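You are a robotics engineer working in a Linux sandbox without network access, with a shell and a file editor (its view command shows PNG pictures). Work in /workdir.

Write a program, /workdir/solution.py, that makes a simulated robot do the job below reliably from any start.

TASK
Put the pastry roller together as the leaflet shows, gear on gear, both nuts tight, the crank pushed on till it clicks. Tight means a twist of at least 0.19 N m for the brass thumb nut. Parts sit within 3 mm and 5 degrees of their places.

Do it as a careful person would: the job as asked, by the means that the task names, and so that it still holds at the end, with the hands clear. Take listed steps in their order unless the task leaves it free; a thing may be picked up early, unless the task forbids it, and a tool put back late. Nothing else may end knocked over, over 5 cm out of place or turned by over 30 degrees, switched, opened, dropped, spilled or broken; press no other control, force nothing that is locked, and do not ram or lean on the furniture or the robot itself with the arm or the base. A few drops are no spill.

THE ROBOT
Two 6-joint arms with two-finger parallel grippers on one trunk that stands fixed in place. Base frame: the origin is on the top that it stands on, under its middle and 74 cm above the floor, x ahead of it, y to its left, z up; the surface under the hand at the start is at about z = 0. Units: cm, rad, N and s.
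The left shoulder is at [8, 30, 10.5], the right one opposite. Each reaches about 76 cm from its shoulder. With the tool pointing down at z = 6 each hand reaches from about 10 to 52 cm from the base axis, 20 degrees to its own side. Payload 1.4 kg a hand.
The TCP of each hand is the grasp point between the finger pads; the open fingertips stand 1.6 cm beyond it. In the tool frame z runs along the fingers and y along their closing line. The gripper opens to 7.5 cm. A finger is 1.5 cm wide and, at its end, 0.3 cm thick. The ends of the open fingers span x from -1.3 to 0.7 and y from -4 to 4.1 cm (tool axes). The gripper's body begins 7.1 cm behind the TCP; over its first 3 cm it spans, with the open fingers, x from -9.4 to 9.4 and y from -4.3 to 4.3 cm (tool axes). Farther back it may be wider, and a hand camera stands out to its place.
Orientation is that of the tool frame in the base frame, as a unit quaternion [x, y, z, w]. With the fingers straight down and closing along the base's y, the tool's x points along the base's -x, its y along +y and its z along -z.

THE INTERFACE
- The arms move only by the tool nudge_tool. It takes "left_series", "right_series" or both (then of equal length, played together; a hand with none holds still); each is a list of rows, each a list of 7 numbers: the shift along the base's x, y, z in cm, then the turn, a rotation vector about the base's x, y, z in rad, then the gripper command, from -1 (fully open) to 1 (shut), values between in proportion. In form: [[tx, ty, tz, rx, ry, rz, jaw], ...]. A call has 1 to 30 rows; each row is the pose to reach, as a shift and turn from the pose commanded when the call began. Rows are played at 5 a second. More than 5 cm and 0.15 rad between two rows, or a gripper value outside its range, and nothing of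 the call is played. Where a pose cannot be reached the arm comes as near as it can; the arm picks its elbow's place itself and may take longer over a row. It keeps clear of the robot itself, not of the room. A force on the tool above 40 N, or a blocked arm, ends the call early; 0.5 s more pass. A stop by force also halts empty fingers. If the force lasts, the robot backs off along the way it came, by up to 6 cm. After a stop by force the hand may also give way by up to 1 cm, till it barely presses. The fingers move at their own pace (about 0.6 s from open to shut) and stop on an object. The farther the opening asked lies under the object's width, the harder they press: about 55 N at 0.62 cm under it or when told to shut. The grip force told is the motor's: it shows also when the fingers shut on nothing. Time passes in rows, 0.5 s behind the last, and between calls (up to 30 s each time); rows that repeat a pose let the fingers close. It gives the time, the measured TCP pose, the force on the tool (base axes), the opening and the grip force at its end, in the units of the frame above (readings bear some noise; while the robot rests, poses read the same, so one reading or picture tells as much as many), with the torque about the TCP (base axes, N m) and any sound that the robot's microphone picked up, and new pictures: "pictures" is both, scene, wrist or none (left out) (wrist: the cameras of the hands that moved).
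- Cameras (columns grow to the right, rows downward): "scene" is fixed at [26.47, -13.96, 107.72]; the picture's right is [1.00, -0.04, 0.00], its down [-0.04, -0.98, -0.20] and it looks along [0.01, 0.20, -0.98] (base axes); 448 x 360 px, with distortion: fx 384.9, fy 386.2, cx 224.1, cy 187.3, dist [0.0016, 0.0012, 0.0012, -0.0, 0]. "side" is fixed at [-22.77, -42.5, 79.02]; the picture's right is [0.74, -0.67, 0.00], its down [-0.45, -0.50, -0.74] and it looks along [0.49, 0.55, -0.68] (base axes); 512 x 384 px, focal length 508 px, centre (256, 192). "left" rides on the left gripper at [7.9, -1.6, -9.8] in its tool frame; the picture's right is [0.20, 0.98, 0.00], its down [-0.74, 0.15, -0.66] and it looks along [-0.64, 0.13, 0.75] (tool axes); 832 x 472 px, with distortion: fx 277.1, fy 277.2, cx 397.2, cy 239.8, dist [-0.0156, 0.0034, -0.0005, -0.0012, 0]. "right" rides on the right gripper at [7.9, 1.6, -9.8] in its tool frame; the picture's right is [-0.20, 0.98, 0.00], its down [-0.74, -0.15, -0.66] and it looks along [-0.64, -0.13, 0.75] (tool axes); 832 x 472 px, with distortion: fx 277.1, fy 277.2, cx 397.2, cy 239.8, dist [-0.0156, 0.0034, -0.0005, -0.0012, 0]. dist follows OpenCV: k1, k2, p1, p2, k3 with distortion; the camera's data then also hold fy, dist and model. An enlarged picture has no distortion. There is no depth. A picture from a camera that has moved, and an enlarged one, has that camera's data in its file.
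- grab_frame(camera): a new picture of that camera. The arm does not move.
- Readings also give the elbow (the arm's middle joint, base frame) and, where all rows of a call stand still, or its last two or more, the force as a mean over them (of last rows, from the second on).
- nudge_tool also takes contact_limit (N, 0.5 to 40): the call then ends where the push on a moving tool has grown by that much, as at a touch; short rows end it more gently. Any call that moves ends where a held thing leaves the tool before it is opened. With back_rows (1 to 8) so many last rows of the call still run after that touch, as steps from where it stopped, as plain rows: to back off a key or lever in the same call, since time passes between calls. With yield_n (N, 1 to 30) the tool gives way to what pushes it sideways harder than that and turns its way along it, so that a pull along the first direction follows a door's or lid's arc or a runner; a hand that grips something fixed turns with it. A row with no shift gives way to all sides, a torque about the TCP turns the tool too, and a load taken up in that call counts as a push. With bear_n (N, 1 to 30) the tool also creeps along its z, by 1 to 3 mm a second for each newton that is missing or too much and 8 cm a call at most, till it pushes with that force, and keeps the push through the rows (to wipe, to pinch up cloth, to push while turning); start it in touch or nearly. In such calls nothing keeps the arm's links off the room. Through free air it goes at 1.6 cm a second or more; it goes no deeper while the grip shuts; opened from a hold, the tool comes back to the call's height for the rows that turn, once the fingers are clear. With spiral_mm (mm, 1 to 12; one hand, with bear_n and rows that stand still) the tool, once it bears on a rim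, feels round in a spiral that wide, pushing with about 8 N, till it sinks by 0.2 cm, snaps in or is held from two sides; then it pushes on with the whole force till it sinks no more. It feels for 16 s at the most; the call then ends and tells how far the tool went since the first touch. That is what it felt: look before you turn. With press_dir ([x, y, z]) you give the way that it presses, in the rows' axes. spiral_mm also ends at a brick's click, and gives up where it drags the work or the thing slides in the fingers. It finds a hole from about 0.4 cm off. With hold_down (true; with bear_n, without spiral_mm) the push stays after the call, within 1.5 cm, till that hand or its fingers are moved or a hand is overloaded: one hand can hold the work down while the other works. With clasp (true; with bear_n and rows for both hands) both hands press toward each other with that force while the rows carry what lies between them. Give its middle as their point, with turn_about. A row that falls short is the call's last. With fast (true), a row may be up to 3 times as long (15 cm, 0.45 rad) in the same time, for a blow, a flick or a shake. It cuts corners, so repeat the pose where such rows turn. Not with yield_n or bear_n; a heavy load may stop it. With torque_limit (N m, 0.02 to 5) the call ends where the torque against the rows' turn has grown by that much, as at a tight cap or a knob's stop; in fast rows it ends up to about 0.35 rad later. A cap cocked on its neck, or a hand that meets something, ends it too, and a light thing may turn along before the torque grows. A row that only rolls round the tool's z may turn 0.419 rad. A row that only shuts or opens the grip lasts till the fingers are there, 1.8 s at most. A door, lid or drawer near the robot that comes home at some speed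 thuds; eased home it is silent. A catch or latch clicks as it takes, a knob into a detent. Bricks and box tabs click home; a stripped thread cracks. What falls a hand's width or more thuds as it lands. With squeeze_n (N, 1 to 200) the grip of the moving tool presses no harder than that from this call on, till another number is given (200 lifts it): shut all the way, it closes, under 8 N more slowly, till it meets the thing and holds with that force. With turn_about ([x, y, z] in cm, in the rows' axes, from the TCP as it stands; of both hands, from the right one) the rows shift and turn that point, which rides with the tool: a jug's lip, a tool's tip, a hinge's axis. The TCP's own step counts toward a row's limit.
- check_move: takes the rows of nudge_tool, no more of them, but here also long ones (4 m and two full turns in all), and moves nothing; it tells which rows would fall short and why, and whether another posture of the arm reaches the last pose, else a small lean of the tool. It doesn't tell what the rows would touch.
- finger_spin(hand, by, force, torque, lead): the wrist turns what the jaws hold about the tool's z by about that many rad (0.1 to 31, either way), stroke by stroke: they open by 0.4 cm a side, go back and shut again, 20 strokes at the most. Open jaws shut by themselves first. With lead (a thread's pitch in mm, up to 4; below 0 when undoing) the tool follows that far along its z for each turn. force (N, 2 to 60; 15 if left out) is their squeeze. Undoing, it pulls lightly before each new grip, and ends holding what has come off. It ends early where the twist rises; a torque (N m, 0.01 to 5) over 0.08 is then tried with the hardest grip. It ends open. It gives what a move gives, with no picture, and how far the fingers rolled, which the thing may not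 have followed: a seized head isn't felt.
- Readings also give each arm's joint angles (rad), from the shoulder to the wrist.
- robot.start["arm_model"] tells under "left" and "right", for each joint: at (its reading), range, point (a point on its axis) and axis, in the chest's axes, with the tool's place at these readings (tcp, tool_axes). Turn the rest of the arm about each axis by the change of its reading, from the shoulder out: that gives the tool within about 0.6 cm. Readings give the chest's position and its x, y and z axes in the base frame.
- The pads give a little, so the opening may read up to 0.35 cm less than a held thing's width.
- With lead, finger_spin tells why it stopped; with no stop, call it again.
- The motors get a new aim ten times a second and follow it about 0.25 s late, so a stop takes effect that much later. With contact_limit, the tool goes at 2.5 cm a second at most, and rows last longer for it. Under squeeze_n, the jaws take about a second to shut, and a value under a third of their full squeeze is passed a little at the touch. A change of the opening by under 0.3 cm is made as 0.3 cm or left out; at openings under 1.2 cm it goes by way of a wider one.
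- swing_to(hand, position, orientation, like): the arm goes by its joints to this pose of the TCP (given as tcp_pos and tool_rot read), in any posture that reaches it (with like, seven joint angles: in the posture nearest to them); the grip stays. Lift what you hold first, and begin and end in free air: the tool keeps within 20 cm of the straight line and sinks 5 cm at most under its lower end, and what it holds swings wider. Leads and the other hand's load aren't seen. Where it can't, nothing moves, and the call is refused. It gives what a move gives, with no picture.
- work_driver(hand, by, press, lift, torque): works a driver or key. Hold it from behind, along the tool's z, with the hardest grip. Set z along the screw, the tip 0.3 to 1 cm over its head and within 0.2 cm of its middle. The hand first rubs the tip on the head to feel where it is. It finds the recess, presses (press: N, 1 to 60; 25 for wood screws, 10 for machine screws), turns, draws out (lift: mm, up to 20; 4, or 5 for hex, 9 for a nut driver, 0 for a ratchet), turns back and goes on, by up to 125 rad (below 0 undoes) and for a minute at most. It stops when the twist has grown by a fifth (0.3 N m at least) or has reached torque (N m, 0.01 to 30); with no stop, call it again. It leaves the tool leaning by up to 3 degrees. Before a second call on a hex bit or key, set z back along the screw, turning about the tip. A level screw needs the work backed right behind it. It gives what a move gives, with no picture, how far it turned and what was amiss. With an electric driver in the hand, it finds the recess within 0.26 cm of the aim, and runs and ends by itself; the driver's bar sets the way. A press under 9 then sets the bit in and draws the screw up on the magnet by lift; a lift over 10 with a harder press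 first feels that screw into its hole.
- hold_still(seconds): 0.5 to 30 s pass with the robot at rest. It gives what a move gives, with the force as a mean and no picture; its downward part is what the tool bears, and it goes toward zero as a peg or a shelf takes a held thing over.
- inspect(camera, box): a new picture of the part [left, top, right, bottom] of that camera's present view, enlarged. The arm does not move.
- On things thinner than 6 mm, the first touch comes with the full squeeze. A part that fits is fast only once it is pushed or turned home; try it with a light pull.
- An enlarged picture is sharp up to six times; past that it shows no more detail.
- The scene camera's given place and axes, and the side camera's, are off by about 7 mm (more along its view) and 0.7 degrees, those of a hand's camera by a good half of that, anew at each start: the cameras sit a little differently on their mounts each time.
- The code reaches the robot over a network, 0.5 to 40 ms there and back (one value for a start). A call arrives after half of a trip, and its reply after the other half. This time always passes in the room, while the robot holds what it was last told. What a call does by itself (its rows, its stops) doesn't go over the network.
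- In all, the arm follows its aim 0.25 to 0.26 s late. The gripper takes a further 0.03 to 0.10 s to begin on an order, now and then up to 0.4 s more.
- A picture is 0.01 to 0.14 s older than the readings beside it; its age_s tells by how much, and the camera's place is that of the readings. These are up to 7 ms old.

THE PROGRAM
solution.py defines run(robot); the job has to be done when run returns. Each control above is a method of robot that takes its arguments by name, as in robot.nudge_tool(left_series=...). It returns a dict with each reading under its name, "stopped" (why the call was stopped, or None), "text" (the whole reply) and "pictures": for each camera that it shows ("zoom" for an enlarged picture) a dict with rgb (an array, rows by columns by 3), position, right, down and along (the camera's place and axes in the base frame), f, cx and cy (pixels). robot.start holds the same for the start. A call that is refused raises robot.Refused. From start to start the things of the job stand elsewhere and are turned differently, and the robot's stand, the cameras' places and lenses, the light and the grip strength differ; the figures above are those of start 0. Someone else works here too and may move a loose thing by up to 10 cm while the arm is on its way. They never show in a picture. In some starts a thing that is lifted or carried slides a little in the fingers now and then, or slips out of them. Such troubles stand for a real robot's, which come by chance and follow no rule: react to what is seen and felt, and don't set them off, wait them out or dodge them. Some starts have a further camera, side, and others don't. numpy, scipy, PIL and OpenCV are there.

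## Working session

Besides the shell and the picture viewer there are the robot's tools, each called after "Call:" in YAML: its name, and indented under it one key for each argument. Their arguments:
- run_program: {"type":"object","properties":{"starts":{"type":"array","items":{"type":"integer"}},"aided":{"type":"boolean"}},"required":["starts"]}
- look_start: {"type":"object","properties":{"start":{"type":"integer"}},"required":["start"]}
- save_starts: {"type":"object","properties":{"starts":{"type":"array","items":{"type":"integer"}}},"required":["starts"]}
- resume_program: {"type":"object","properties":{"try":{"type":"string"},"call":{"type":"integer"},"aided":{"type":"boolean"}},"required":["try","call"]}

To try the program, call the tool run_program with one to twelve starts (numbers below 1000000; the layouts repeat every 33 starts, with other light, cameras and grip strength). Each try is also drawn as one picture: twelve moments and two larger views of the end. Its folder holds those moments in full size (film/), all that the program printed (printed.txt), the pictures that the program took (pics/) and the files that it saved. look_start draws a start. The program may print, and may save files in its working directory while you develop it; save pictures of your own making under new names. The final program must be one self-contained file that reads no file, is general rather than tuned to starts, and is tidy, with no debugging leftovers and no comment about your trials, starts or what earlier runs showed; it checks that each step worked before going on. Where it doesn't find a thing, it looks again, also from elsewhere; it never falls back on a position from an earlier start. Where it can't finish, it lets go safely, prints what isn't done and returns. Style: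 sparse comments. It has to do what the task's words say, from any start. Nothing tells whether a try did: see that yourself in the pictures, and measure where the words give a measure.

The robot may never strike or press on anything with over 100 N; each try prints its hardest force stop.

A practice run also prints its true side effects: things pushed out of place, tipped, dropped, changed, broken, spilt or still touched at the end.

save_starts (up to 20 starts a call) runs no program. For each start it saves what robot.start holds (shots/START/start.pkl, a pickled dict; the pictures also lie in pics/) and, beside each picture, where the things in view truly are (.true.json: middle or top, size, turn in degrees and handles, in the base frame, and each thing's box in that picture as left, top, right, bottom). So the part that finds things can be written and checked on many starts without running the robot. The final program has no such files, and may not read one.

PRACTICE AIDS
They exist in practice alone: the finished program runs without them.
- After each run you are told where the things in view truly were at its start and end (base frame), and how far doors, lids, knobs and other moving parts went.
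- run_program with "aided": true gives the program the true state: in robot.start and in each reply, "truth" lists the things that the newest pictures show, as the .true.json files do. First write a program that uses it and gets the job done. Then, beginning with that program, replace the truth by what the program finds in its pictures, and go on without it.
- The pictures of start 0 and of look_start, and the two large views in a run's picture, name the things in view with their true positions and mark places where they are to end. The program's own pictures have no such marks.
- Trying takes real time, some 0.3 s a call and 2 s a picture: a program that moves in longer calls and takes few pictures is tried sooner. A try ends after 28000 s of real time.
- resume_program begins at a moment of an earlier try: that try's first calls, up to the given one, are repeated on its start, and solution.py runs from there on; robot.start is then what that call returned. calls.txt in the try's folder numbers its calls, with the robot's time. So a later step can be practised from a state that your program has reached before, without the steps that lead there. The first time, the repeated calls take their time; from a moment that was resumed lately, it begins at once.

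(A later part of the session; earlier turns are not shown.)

View /workdir/runs/037_start160/film.png

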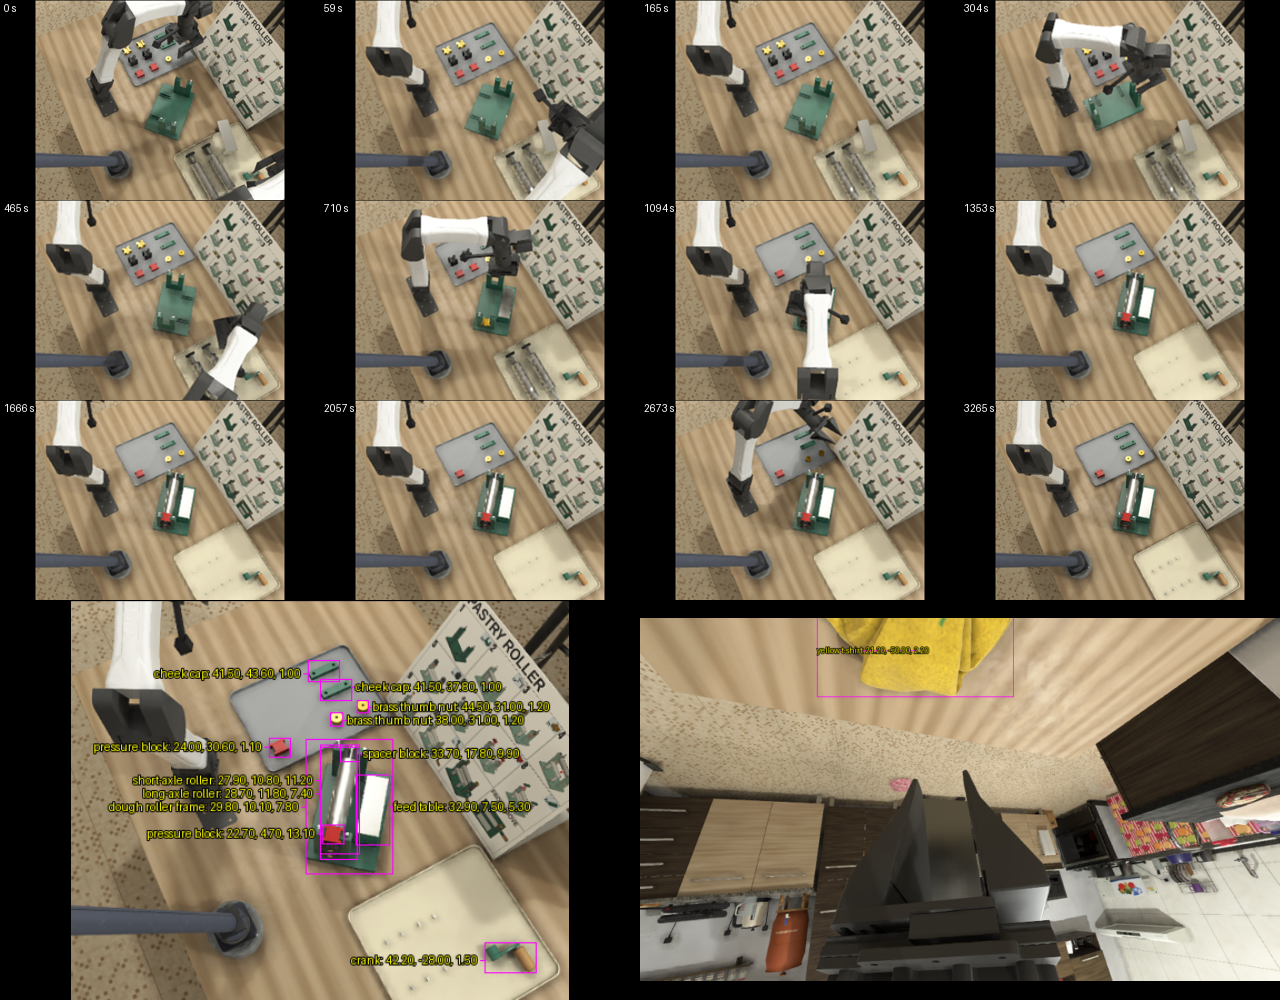

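```bash
cd /workdir && ls runs/037_start160 runs/037_start160/pics | head -30; ls runs/037_start160/pics | wc -l; cat src/8_parts.py
```

```text
runs/037_start160:
calls.txt
film
film.png
pics
printed.txt
solution.py

runs/037_start160/pics:
000_left.json
000_left.png
000_right.json
000_right.png
000_scene.json
000_scene.png
000_side.json
000_side.png
009_zoom.json
009_zoom.png
011_left.json
011_left.png
015_left.json
015_left.png
018_left.json
018_left.png
022_zoom.json
022_zoom.png
024_right.json
024_right.png
028_right.json
734


# ---------------------------------------------------------- choosing grips

def ease(arm, part, tools, away, opening):
    """How freely the open hand gets to each tool pose from a shift away; -inf where it can't."""
    shape, tools = tools.shape[:-2], tools.reshape(-1, 4, 4)
    _, firsts, copies = np.unique(tools.round(2) + 0.0, axis=0, return_index=True, return_inverse=True)
    q = arm.joints_for(np.array([np.eye(4), shift(away)])[:, None] @ tools[firsts])
    slack = np.minimum.reduce([arm.leeway(q), q[..., 2] + 1.05, 1.25 - np.abs(q[..., 4])]).min(0)
    gaps, least = np.where(slack > 0.075 * arm.cell.caution, 0.6, -1), 0.25 * arm.cell.caution - 0.175
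    for postures in q:
        good = gaps > least
        if good.any():
            gaps[good] = np.minimum(gaps[good], arm.gaps(postures[good], min(opening, 7.5), [part], False, 0.7, True))
    scores = 2 * np.minimum(slack, 0.25) + np.minimum(0.5 * gaps, 5 * gaps) + np.abs(tools[firsts, 2, 2])
    return np.where(gaps > least, scores, -np.inf)[copies].reshape(shape)


def lying_ease(cell, part, poses):
    """By pose, then arm and grip."""
    tools = poses[:, None] @ part.kind.grips
    return np.hstack([ease(arm, part, tools, 4 * Z, part.kind.width + cell.spare) for arm in cell.arms])


def righting_ease(cell, part, poses):
    """By pose, then arm and pinch; far more for pinches that come from nearer the part's top."""
    kind, scores = part.kind, np.empty((len(poses), 2, len(part.kind.pinches)))
    for (i, arm), span in itertools.product(enumerate(cell.arms), set(kind.spans)):
        tools = poses[:, None] @ kind.pinches[kind.spans == span]
        scores[:, i, kind.spans == span] = ease(arm, part, tools, 4 * Z, span + cell.spare)
    return (scores - 10 * kind.pinches[:, 2, 2]).reshape(len(poses), -1)


def seat_ease(cell, part, seat, grips):
    """By twin, then arm and grip; less where the camera would have a poor view of the seat's mouth."""
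    tools, out = seat.pose @ part.kind.twins[:, None] @ grips, cell.frame.pose[:3, :3] @ seat.out
    mouth, away, scores = seat.pose[:3, 3] + (seat.depth + 0.4) * seat.out, (seat.depth - seat.release + 0.5) * out, []
    for arm in cell.arms:
        eyes = (tools @ arm.mount)[..., :3, 3] + seat.depth * seat.out
        poor = 1.5 * cell.assembly.hides(mouth, eyes, 0.25) + 0.7 * np.maximum(0, 4 - cell.assembly.distance(eyes))
        released = shift(seat.release * out) @ cell.frame.pose @ tools
        scores.append(ease(arm, part, released, away, part.kind.width + 0.7) - poor)
    return np.hstack(scores)


def free_spots(cell, part, count, rests):
    """Poses in which a part can be laid in a tray or on the table between the trays, and a bonus for room."""
    random, sides = np.random.default_rng(0), [thing.centre[1] for thing in cell.trays + [cell.frame]]
    poses = flat(*random.uniform((10, min(sides) - 12, 0), (45, max(sides) + 12, 2 * np.pi), (6000, 3)).T)
    poses = poses @ np.array(rests)[random.integers(len(rests), size=len(poses))]
    points = apply(poses, thinned(part.model.points, 50))
    in_tray = np.any([tray.covers(points, -1.8).all(1) for tray in cell.trays], 0)
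    on_table = ~np.any([tray.covers(points, 1.5).any(1) for tray in cell.trays], 0)
    on_table &= (poses[:, 1, 3] > min(sides)) & (poses[:, 1, 3] < max(sides))
    poses[in_tray, 2, 3] += TRAY_FLOOR
    poses = poses[in_tray | on_table][:6 * count]
    room = clearance([(part.model, poses)], cell.things([part, *cell.trays]) + cell.pegs, 3, floor=False)
    bonus = 0.2 * room - 0.05 * np.maximum(0, 20 - norm(poses[:, :2, 3]))
    return poses[room > 1.2][:count], bonus[room > 1.2][:count, None]


def plan(cell, seat, parts):
    """A part for a seat, the arm and grip, and either its twin in the seat or a spot from which it can get there."""
    taking = np.vstack([lying_ease(cell, part, part.pose[None]) for part in parts])
    part = parts[taking.max(1).argmax()]
    seating = seat_ease(cell, part, seat, part.kind.grips)
    worth, spot = np.where(seating > seating.max() - 1.2, seating, -np.inf).max(0), None
    if not np.isfinite(taking + worth).any():
        spots, bonus = free_spots(cell, part, 200, part.kind.rests)
        laying = lying_ease(cell, part, spots) + bonus
        for _ in range(3):
            onward = (laying + (laying + worth).max(1, keepdims=True)) / 3
            worth = onward.max(0)
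            if np.isfinite(taking + worth).any():
                spot = spots[onward[:, np.argmax(taking.max(0) + worth)].argmax()]
                break
        else:
            part.lost, part.awkward, cell.caution = True, cell.caution < 0.6, cell.caution / 2
            raise Failed(f'no hand can bring the {part.kind.name} to its place')
    best = np.argmax(taking.max(0) + worth)
    arm, grip = divmod(best, len(part.kind.grips))
    twin = part.kind.twins[seating[:, best].argmax()]
    return parts[taking[:, best].argmax()], cell.arms[arm], part.kind.grips[grip], twin, spot


# ------------------------------------------------------- taking and laying

# Ways in which a part may lie off in the fingers: sunk, slide, swing, and the share of edges that settles it
OFF_CENTRE = 0, 0.6, 8, 0.33
SLIPS = (0.25, 0.2, 4, 0.6), (0.7, 0.3, 4, 0.55), OFF_CENTRE, (0, 0.9, 30, 0)


def see_held(cell, arm, doubt, picture=None, slips=SLIPS, least=0.2):
    """Whether the part can be made out in the fingers, about as thought or slid; if so, its grip is refined."""
    part, expected, M = arm.held, arm.tool @ arm.grip, inv(arm.grip)
    picture = picture or arm.look(apply(expected, part.model.points), 1.5)
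    picture.blockers, best, most = cell.things(), 0.0, 12
    for sunk, slide, swing, enough in ((0, doubt, 15 * doubt, 0.58), *slips):
        prior = shift(0, 0, -sunk) @ expected
        spread = spread_of((slide, 0.05, slide), np.array([0.8, swing, 0.8]) * DEG, M[:3, 3] + M[:3, 2], M[:3, :3])
        starts = [capture([picture], part.model, prior, spread, blur, 300) for blur in (0.1, 0.3) if slide > doubt]
        for T in starts or [prior]:
            T, _, found = fit([picture], part.model, T, spread, max(0.1, 1.5 * doubt), prior)
            swung = norm(twist(inv(expected) @ T)[3:])  # a flat face fits as well when mirrored far round
            matches = found * len(picture.visible(part.model, T)[0]) / min(1 + 4 * swung ** 2, 1.7)
            say('see_held', slide, round(found, 2), twist(inv(expected) @ T) * [1, 1, 1, 57, 57, 57], round(matches))
            if found > 1.12 * best and matches > 1.12 * most:
                best, most, part.pose = found, matches, T
        if best > max(enough, least):
            break
    if best > least:
        arm.grip = inv(arm.tool) @ part.pose
    return best > least


def pick(cell, arm, part, grip, width):
    cell.other(arm).park()
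    arm.width, arm.trim = min(7.5, width + cell.spare), np.zeros(6)
    arm.travel(arm.nearest(shift(0, 0, 4) @ part.pose @ grip))
    if not cell.confirm(part, [arm.look(part.points, 1.5)]):
        raise Failed(f'the {part.kind.name} is not where it was')
    if arm.width < width + 1.2:
        arm.reach(shift(0, 0, 2) @ part.pose @ grip, 0.1)
    arm.reach(part.pose @ grip, 0.15)
    part.lost = True
    if norm(arm.miss()) > 0.6:
        raise Failed(f'the hand did not get down to the {part.kind.name}')
    arm.jaws(0)
    say('gripped', arm.opening, arm.miss())
    if abs(arm.opening + 0.1 - width) > 0.3:
        arm.jaws(width + cell.spare)
        raise Failed(f'the fingers did not close on the {part.kind.name}')
    arm.held, arm.grip, arm.hold_width, arm.trim = part, inv(arm.tool) @ part.pose, arm.opening, np.zeros(6)
    arm.grip[1, 3] -= (arm.grip @ grip)[1, 3]
    plain = part.model.radius < 4 and not part.tipped and cell.caution == 1
    if not see_held(cell, arm, 0.15, slips=[OFF_CENTRE], least=0.44 if plain else 0.2):
        cell.caution *= 0.9
        let_go(arm, cell.spare, 5 * Z)
        raise Failed(f'the {part.kind.name} cannot be made out in the fingers')
    part.lost = False
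    arm.line(shift(0, 0, 4) @ arm.tool)


def let_go(arm, spare, away):
    arm.release()
    arm.jaws(arm.hold_width + 0.08 + spare)
    arm.trim = np.zeros(6)
    arm.line(shift(away) @ arm.pose_at(arm.goal), 1.2)


def lay_down(cell, arm, spot, sure=True):
    """Unless it is sure to stay as laid, the part has to be found anew."""
    part = arm.held
    arm.travel(arm.nearest(shift(0, 0, 4) @ spot @ inv(arm.grip)), settle=True)
    arm.learn(0.8)
    seen = see_held(cell, arm, 0.1)
    arm.line(shift(0, 0, -0.2) @ spot @ inv(arm.grip), 0.6, settle=True)
    say('laid', arm.miss())
    let_go(arm, cell.spare, 5 * Z)
    part.pose, part.lost = spot, not (seen and sure)


def on_edge(part, spots, grip):
    """The spots, tilted a little where that spares the hand a steep lean; let go there, the part drops into place."""
    along, centre = (spots @ inv(grip))[:, :3, 2], shift(part.model.centre)
    tilt = np.clip(np.arccos(np.clip(-along[:, 2], -1, 1)) - 36 * DEG, 0, 15 * DEG)
    tilted = spots @ centre
    tilted[:, :3, :3] = rot(unit(np.cross(along, -Z)) * tilt[:, None]) @ tilted[:, :3, :3]
    return spots @ inv(resting(part.model, spots)) @ resting(part.model, tilted @ inv(centre))


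def put_aside(cell, arm):
    """Lays the held part down upright, or else so that it can be taken from nearer its top."""
    part = arm.held
    sides = [T for T in part.kind.falls if T[2, 2] < 0.5]
    as_held = [resting(part.model, turn(Y, np.pi) @ pose(arm.grip[:3, :3]))]
    for rests in filter(len, (part.kind.rests, sides, as_held)):
        spots, bonus = free_spots(cell, part, 500, rests)
        tilted = on_edge(part, spots, arm.grip) if len(part.kind.falls) else spots
        scores = ease(arm, part, tilted @ inv(arm.grip), 4 * Z, arm.hold_width + cell.spare) + bonus[:, 0]
        best = [i for i in np.argsort(-scores)[:120] if np.isfinite(scores[i])]
        if best and rests is sides:
            scores[best] += righting_ease(cell, part, spots[best]).max(1).clip(-50)
        if best:
            return lay_down(cell, arm, tilted[max(best, key=scores.__getitem__)], sure=False)
    raise Failed(f'there is no place to lay the {part.kind.name}')


def set_straight(cell, part):
    """Takes a part that is tipped or hemmed in by any pinch, until it stands upright with room about it."""
    for attempt in itertools.count():
        if not (part.kind.falls and (part.tipped or part.awkward)):
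            return
        part.awkward = False
        scores = righting_ease(cell, part, part.pose[None])[0]
        if attempt == 5 or not np.isfinite(scores).any():
            part.lost, cell.caution = True, cell.caution / 2
            raise Failed(f'the {part.kind.name} could not be set straight')
        arm, best = divmod(scores.argmax(), len(part.kind.pinches))
        say('RIGHT', part.kind.name, arm, part.pose[2, :3], part.kind.pinches[best][:3, 2], part.kind.spans[best], (part.pose @ part.kind.pinches[best])[:3, 2])
        pick(cell, cell.arms[arm], part, part.kind.pinches[best], part.kind.spans[best])
        put_aside(cell, cell.arms[arm])
        cell.find_lost()


def fetch(cell, seat):
    """Takes a part for a seat in a grip that fits there, laying it down for a new grip if need be."""
    parts = [part for part in cell.parts if part.kind is seat.kind and part.seat is None]
    for _ in range(5):
        cell.find_lost()
        for part in parts:
            set_straight(cell, part)
        part, arm, grip, twin, spot = plan(cell, seat, parts)
        say('FETCH', part.kind.name, arm.side, grip[:3, 3], grip[:3, 2], rotvec(twin[:3, :3]) / DEG, spot is not None and (spot[:2, 3], heading(spot) / DEG))
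        pick(cell, arm, part, grip, part.kind.width)
        if spot is None:
            return Fitting(cell, arm, seat, twin)
        lay_down(cell, arm, spot)
    raise Failed(f'the {seat.kind.name} could not be taken')


# ------------------------------------------------------------ fitting parts

class Fitting:
    """Bringing the part in an arm's fingers into its seat."""

    def __init__(self, cell, arm, seat, twin):
        self.cell, self.arm, self.seat, self.part, self.landmark = cell, arm, seat, arm.held, cell.assembly
        scores = seat_ease(cell, arm.held, seat, inv(arm.grip)[None])[:, cell.arms.index(arm)]
        self.twin = arm.held.kind.twins[scores.argmax()] if np.isfinite(scores).any() else twin

    @property
    def place(self):
        return self.cell.frame.pose @ self.seat.pose

    @property
    def outward(self):
        return self.place[:3, :3] @ self.seat.out

    def tool(self, out):
        """The tool pose that holds the part so many cm out of its seat."""
        return self.place @ shift(np.multiply.outer(out, self.seat.out)) @ self.twin @ inv(self.arm.grip)

    def offset(self):
        return (inv(self.place) @ self.arm.tool @ self.arm.grip)[:3, 3]

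    def out(self):
        return self.offset() @ self.seat.out

    def push(self, force):
        """What to add to the aims to push the part inward."""
        return self.arm.yielding(self.arm.goal, self.place[:3, 3], -force * self.outward)

    def see(self, doubt):
        """Measures the held part and the frame about its seat in one picture."""
        cell, arm, seat, part = self.cell, self.arm, self.seat, self.part
        mouth = shift((seat.depth - 1) * self.outward) @ self.place
        picture = arm.look(np.vstack(apply(np.array([mouth, arm.tool @ arm.grip]), part.model.points)), 1 + 12 * doubt)
        if not see_held(cell, arm, 0.03 + doubt / 6, picture if doubt < 0.1 else None):
            raise Failed(f'the {part.kind.name} cannot be made out in the fingers')
        centre = (inv(cell.frame.pose) @ mouth)[:3, 3]
        level = flat(*mouth[:2, 3], heading(mouth), FEET) @ shift(-centre * [1, 1, 0])
        spread = spread_of((doubt, doubt, 0.02), np.array([0.25, 0.25, 4 * doubt]) * DEG, centre)
        T, found = cell.fit_frame([picture], level, spread, 1.5 * doubt, [part])
        if found > 0.25:
            cell.place_frame(T)
        return found > 0.25

    def lowest(self):
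        """How deep the fingers can go with the part and still open."""
        outs = np.linspace(0, self.seat.release + 0.7 * (self.seat.release > 0), 10)
        q = self.arm.joints_for(self.tool(outs))
        gaps = np.where(self.arm.leeway(q) > 0, self.arm.gaps(q, self.part.kind.width + 0.7, load=False), -1)
        say('lowest', gaps, self.arm.leeway(q).min())
        if gaps.max() < -0.15:
            raise Failed(f'the {self.part.kind.name} sits badly in the fingers')
        return outs[np.argmax(gaps >= min(0.15, gaps.max()))]

    def sink(self, out, enough, step, aside=np.eye(4)):
        """Aims the part at so many cm out and tells whether it got in far enough; if need be, it feels round."""
        arm = self.arm
        arm.line(aside @ self.tool(out), step)
        for radius in (0.25, 0.5, 0.8):
            say('after', self.offset(), arm.reading['force'])
            if self.out() < enough:
                break
            angles = 0.1 * radius * np.sin(np.arange(13) * np.pi / 3)
            waggle = self.place @ turn(self.seat.out, angles) @ inv(self.place)
            circle = shift(radius * np.vstack([spokes(self.outward, 12), 0 * Z])) @ waggle @ aside @ self.tool(out)
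            arm.play(arm.nearest(circle), self.push(1 if self.seat.out is Z else 4))
        return self.out() < enough

    def caught(self):
        """Whether the seat holds the part from all sides."""
        places, T = [], self.arm.pose_at(self.arm.goal)
        for aside in 0.9 * spokes(self.outward, 3):
            self.arm.line(shift(aside) @ T)
            places.append(self.offset())
        self.arm.line(T, settle=True)
        say('caught', norm(places - np.mean(places, 0)).mean(), np.array(places).ravel())
        return norm(places - np.mean(places, 0)).mean() < 0.35

    def enter(self):
        """Lines the part up by sight and brings it into the mouth of its seat."""
        arm, depth = self.arm, self.seat.depth
        self.lowest()
        arm.travel(arm.nearest(self.tool(depth + self.seat.wait)), settle=True)
        arm.learn(0.8)
        if not (self.see(0.4) or self.see(0.9)):
            raise Failed('the frame is not where it was')
        across = unit(np.cross(self.outward, self.part.centre - arm.camera[:3, 3]))
        along = np.cross(self.outward, across)
        for aside in shift(0.25 * np.array([0 * Z, 0 * Z, along, -along, across, -across])):
            self.lowest()
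            arm.reach(self.tool(depth + 0.4), 0.3)
            self.see(0.08)
            arm.reach(aside @ self.tool(depth + 0.3))
            say('before', self.offset())
            if self.sink(depth - 0.8, depth - 0.45, 0.3, aside) and (self.part.model is not NUT or self.caught()):
                return
            arm.line(self.tool(depth + 0.8))
            self.see(0.25)
        raise Failed(f'the {self.part.kind.name} did not go in')

    def lower(self):
        """Whether the part slides down its seat as far as the fingers can follow."""
        seat = self.seat
        *stages, last = np.linspace(seat.depth - 0.8, self.lowest(), int((seat.depth - seat.release) / 2.7) + 2)[1:]
        say('seated', last)
        return (all(self.sink(out, out + 0.7, 0.7) for out in stages)
                and self.sink(last - 0.2, last + 0.25 + 0.5 * seat.release, 0.7))

    def leave(self, spare, height):
        let_go(self.arm, spare, height * Z)
        self.cell.join(self.part, self.seat.pose @ self.twin)

    def gauge(self):
        """How far the part is seen to stand out of its seat; None if it is not there."""
        cell, seat, part, frame = self.cell, self.seat, self.part, self.cell.frame.pose
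        picture = self.arm.look(apply(self.place, part.model.points), 4)
        picture.blockers = cell.things([cell.frame, *cell.mounted]) + [(part.model, part.pose)]
        spread = spread_of(0.25, (0.3 * DEG, 0.3 * DEG, DEG), seat.pose[:3, 3])
        seen = fit([picture], self.landmark, frame, spread, 0.35)[0]
        picture.blockers = [(model, seen @ inv(frame) @ T) for model, T in cell.things([part])]
        poses = seen @ seat.pose @ part.kind.twins
        home = poses[merit([picture], part.model, poses, 0.4).argmax()]
        spread = spread_of(0.06 + 0.4 * seat.out, (2 + 3 * seat.out) * DEG)
        starts = home, capture([picture], part.model, home, spread, 0.25, 200)
        T, found = best_fit([picture], part.model, starts, spread, 0.15, home)
        say('gauge', part.kind.name, round(found, 2), twist(inv(home) @ T) * [1, 1, 1, 57, 57, 57], (inv(self.place) @ seen @ seat.pose)[:3, 3])
        out = (inv(home) @ T)[:3, 3] @ seat.out
        return out if found > 0.35 and out > -0.4 else None

    def check(self, allowed):
        """Sees that the part is home: looks again if in doubt, and presses it down if it stands proud."""
        cell, arm, part = self.cell, self.arm, self.part
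        for attempt in range(6):
            out = self.gauge()
            if out is not None and out < allowed:
                return
            if out is not None and attempt % 2 and self.seat.out is Z:
                arm.width = part.kind.width - 0.9
                above = self.tool(self.seat.depth + 3)
                arm.travel(arm.nearest(above))
                arm.line(self.tool(self.seat.release), settle=True)
                arm.line(above)
            else:
                arm.face(thinned(part.points, 20), 12, 24, 0.3)
        cell.join(part, None)
        part.lost = True
        raise Failed(f'the {part.kind.name} is not in its place')

    def set_in(self):
        for _ in range(3):
            self.enter()
            if self.lower():
                return self.leave(0.7, max(2.5, self.seat.depth - self.out() + 2))
            self.arm.line(self.tool(self.seat.depth + 1), 0.7)
        raise Failed(f'the {self.part.kind.name} stuck on its way in')
```

```bash
cd /workdir && cat tmp/vv.py; sed -n 440,640p runs/037_start160/calls.txt | cut -c1-150 | awk 'NR%1==0' | head -130
```

```text
exec(open('/workdir/tmp/off2.py').read())
ims=[]
for a in sys.argv[2:]:
    r,s,n=a.split(':');p=shot('/workdir/runs/%03d_start%s/shots/%04d.pkl'%(int(r),s,int(n)));s=p.s
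    items=[(KINDS[k].model,T) for k,T in s['things']]
    if s['held']: items.append((KINDS[s['held'][0]].model,s['tool']@s['held'][1]))
    k=int(sys.argv[1].split('x')[0])/p.size[0];im=None
    for it in items if 'n' not in sys.argv[1] else []:
        p.blockers=[o for o in items if o is not it];im=draw(p,[it],k,im)
    im=draw(p,[],k,im);cv2.putText(im,a,(3,14),0,.5,(255,0,0));ims.append(im)
sheet(ims,int(sys.argv[1].split('x')[1][0]))
440 1161.1 s nudge_tool
441 1162.0 s nudge_tool
442 1162.9 s nudge_tool
443 1164.0 s nudge_tool
444 1168.1 s nudge_tool
445 1173.7 s nudge_tool
446 1180.3 s nudge_tool
447 1181.5 s nudge_tool
448 1181.5 s inspect
449 1187.2 s nudge_tool
450 1187.3 s inspect
451 1192.5 s nudge_tool
452 1192.5 s inspect
453 1198.1 s nudge_tool
454 1198.2 s inspect
455 1203.4 s nudge_tool
456 1203.4 s inspect
457 1210.8 s nudge_tool
458 1217.0 s nudge_tool
459 1217.0 s inspect
460 1223.0 s nudge_tool
461 1223.0 s inspect
462 1229.9 s nudge_tool
463 1235.9 s nudge_tool
464 1235.9 s inspect
465 1240.8 s nudge_tool
466 1240.8 s inspect
467 1245.0 s nudge_tool
468 1251.0 s nudge_tool
469 1251.0 s inspect
470 1257.7 s nudge_tool
471 1257.7 s inspect
472 1263.9 s nudge_tool
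473 1270.5 s nudge_tool
474 1271.9 s nudge_tool
475 1271.9 s inspect
476 1278.5 s nudge_tool
477 1279.6 s nudge_tool
478 1279.7 s inspect
479 1284.3 s nudge_tool
480 1290.9 s nudge_tool
481 1292.2 s nudge_tool
482 1292.3 s inspect
483 1298.9 s nudge_tool
484 1300.0 s nudge_tool
485 1300.1 s inspect
486 1307.6 s nudge_tool
487 1308.9 s nudge_tool
488 1308.9 s inspect
489 1314.2 s nudge_tool
490 1314.2 s inspect
491 1322.8 s nudge_tool
492 1329.3 s nudge_tool
493 1331.1 s nudge_tool
494 1331.1 s inspect
495 1335.5 s nudge_tool
496 1335.5 s inspect
497 1341.6 s nudge_tool
498 1347.5 s nudge_tool
499 1347.5 s inspect
500 1353.1 s nudge_tool
501 1353.2 s inspect
502 1359.6 s nudge_tool
503 1366.0 s nudge_tool
504 1366.0 s inspect
505 1372.4 s nudge_tool
506 1372.5 s inspect
507 1376.9 s nudge_tool
508 1377.0 s inspect
509 1382.8 s nudge_tool
510 1389.3 s nudge_tool
511 1391.4 s nudge_tool
512 1391.5 s inspect
513 1397.1 s nudge_tool
514 1403.1 s nudge_tool
515 1403.1 s inspect
516 1407.7 s nudge_tool
517 1407.7 s inspect
518 1415.4 s nudge_tool
519 1417.5 s nudge_tool
520 1417.5 s inspect
521 1424.1 s nudge_tool
522 1425.1 s nudge_tool
523 1425.1 s inspect
524 1425.9 s nudge_tool
525 1429.6 s nudge_tool
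526 1435.8 s nudge_tool
527 1442.4 s nudge_tool
528 1443.8 s nudge_tool
529 1443.8 s inspect
530 1450.1 s nudge_tool
531 1450.1 s inspect
532 1456.8 s nudge_tool
533 1458.9 s nudge_tool
534 1459.0 s inspect
535 1466.4 s nudge_tool
536 1470.4 s nudge_tool
537 1470.4 s inspect
538 1475.3 s nudge_tool
539 1475.3 s inspect
540 1480.6 s nudge_tool
541 1480.6 s inspect
542 1485.7 s nudge_tool
543 1485.7 s inspect
544 1492.8 s nudge_tool
545 1494.7 s nudge_tool
546 1500.9 s nudge_tool
547 1501.0 s inspect
548 1507.2 s nudge_tool
549 1507.2 s inspect
550 1511.2 s nudge_tool
551 1517.6 s nudge_tool
552 1517.7 s inspect
553 1522.9 s nudge_tool
554 1522.9 s inspect
555 1527.0 s nudge_tool
556 1533.5 s nudge_tool
557 1533.5 s inspect
558 1538.7 s nudge_tool
559 1538.7 s inspect
560 1542.7 s nudge_tool
561 1549.4 s nudge_tool
562 1551.7 s nudge_tool
563 1551.7 s inspect
564 1558.3 s nudge_tool
565 1561.3 s nudge_tool
566 1561.3 s inspect
567 1567.0 s nudge_tool
568 1567.0 s inspect
569 1573.6 s nudge_tool
```

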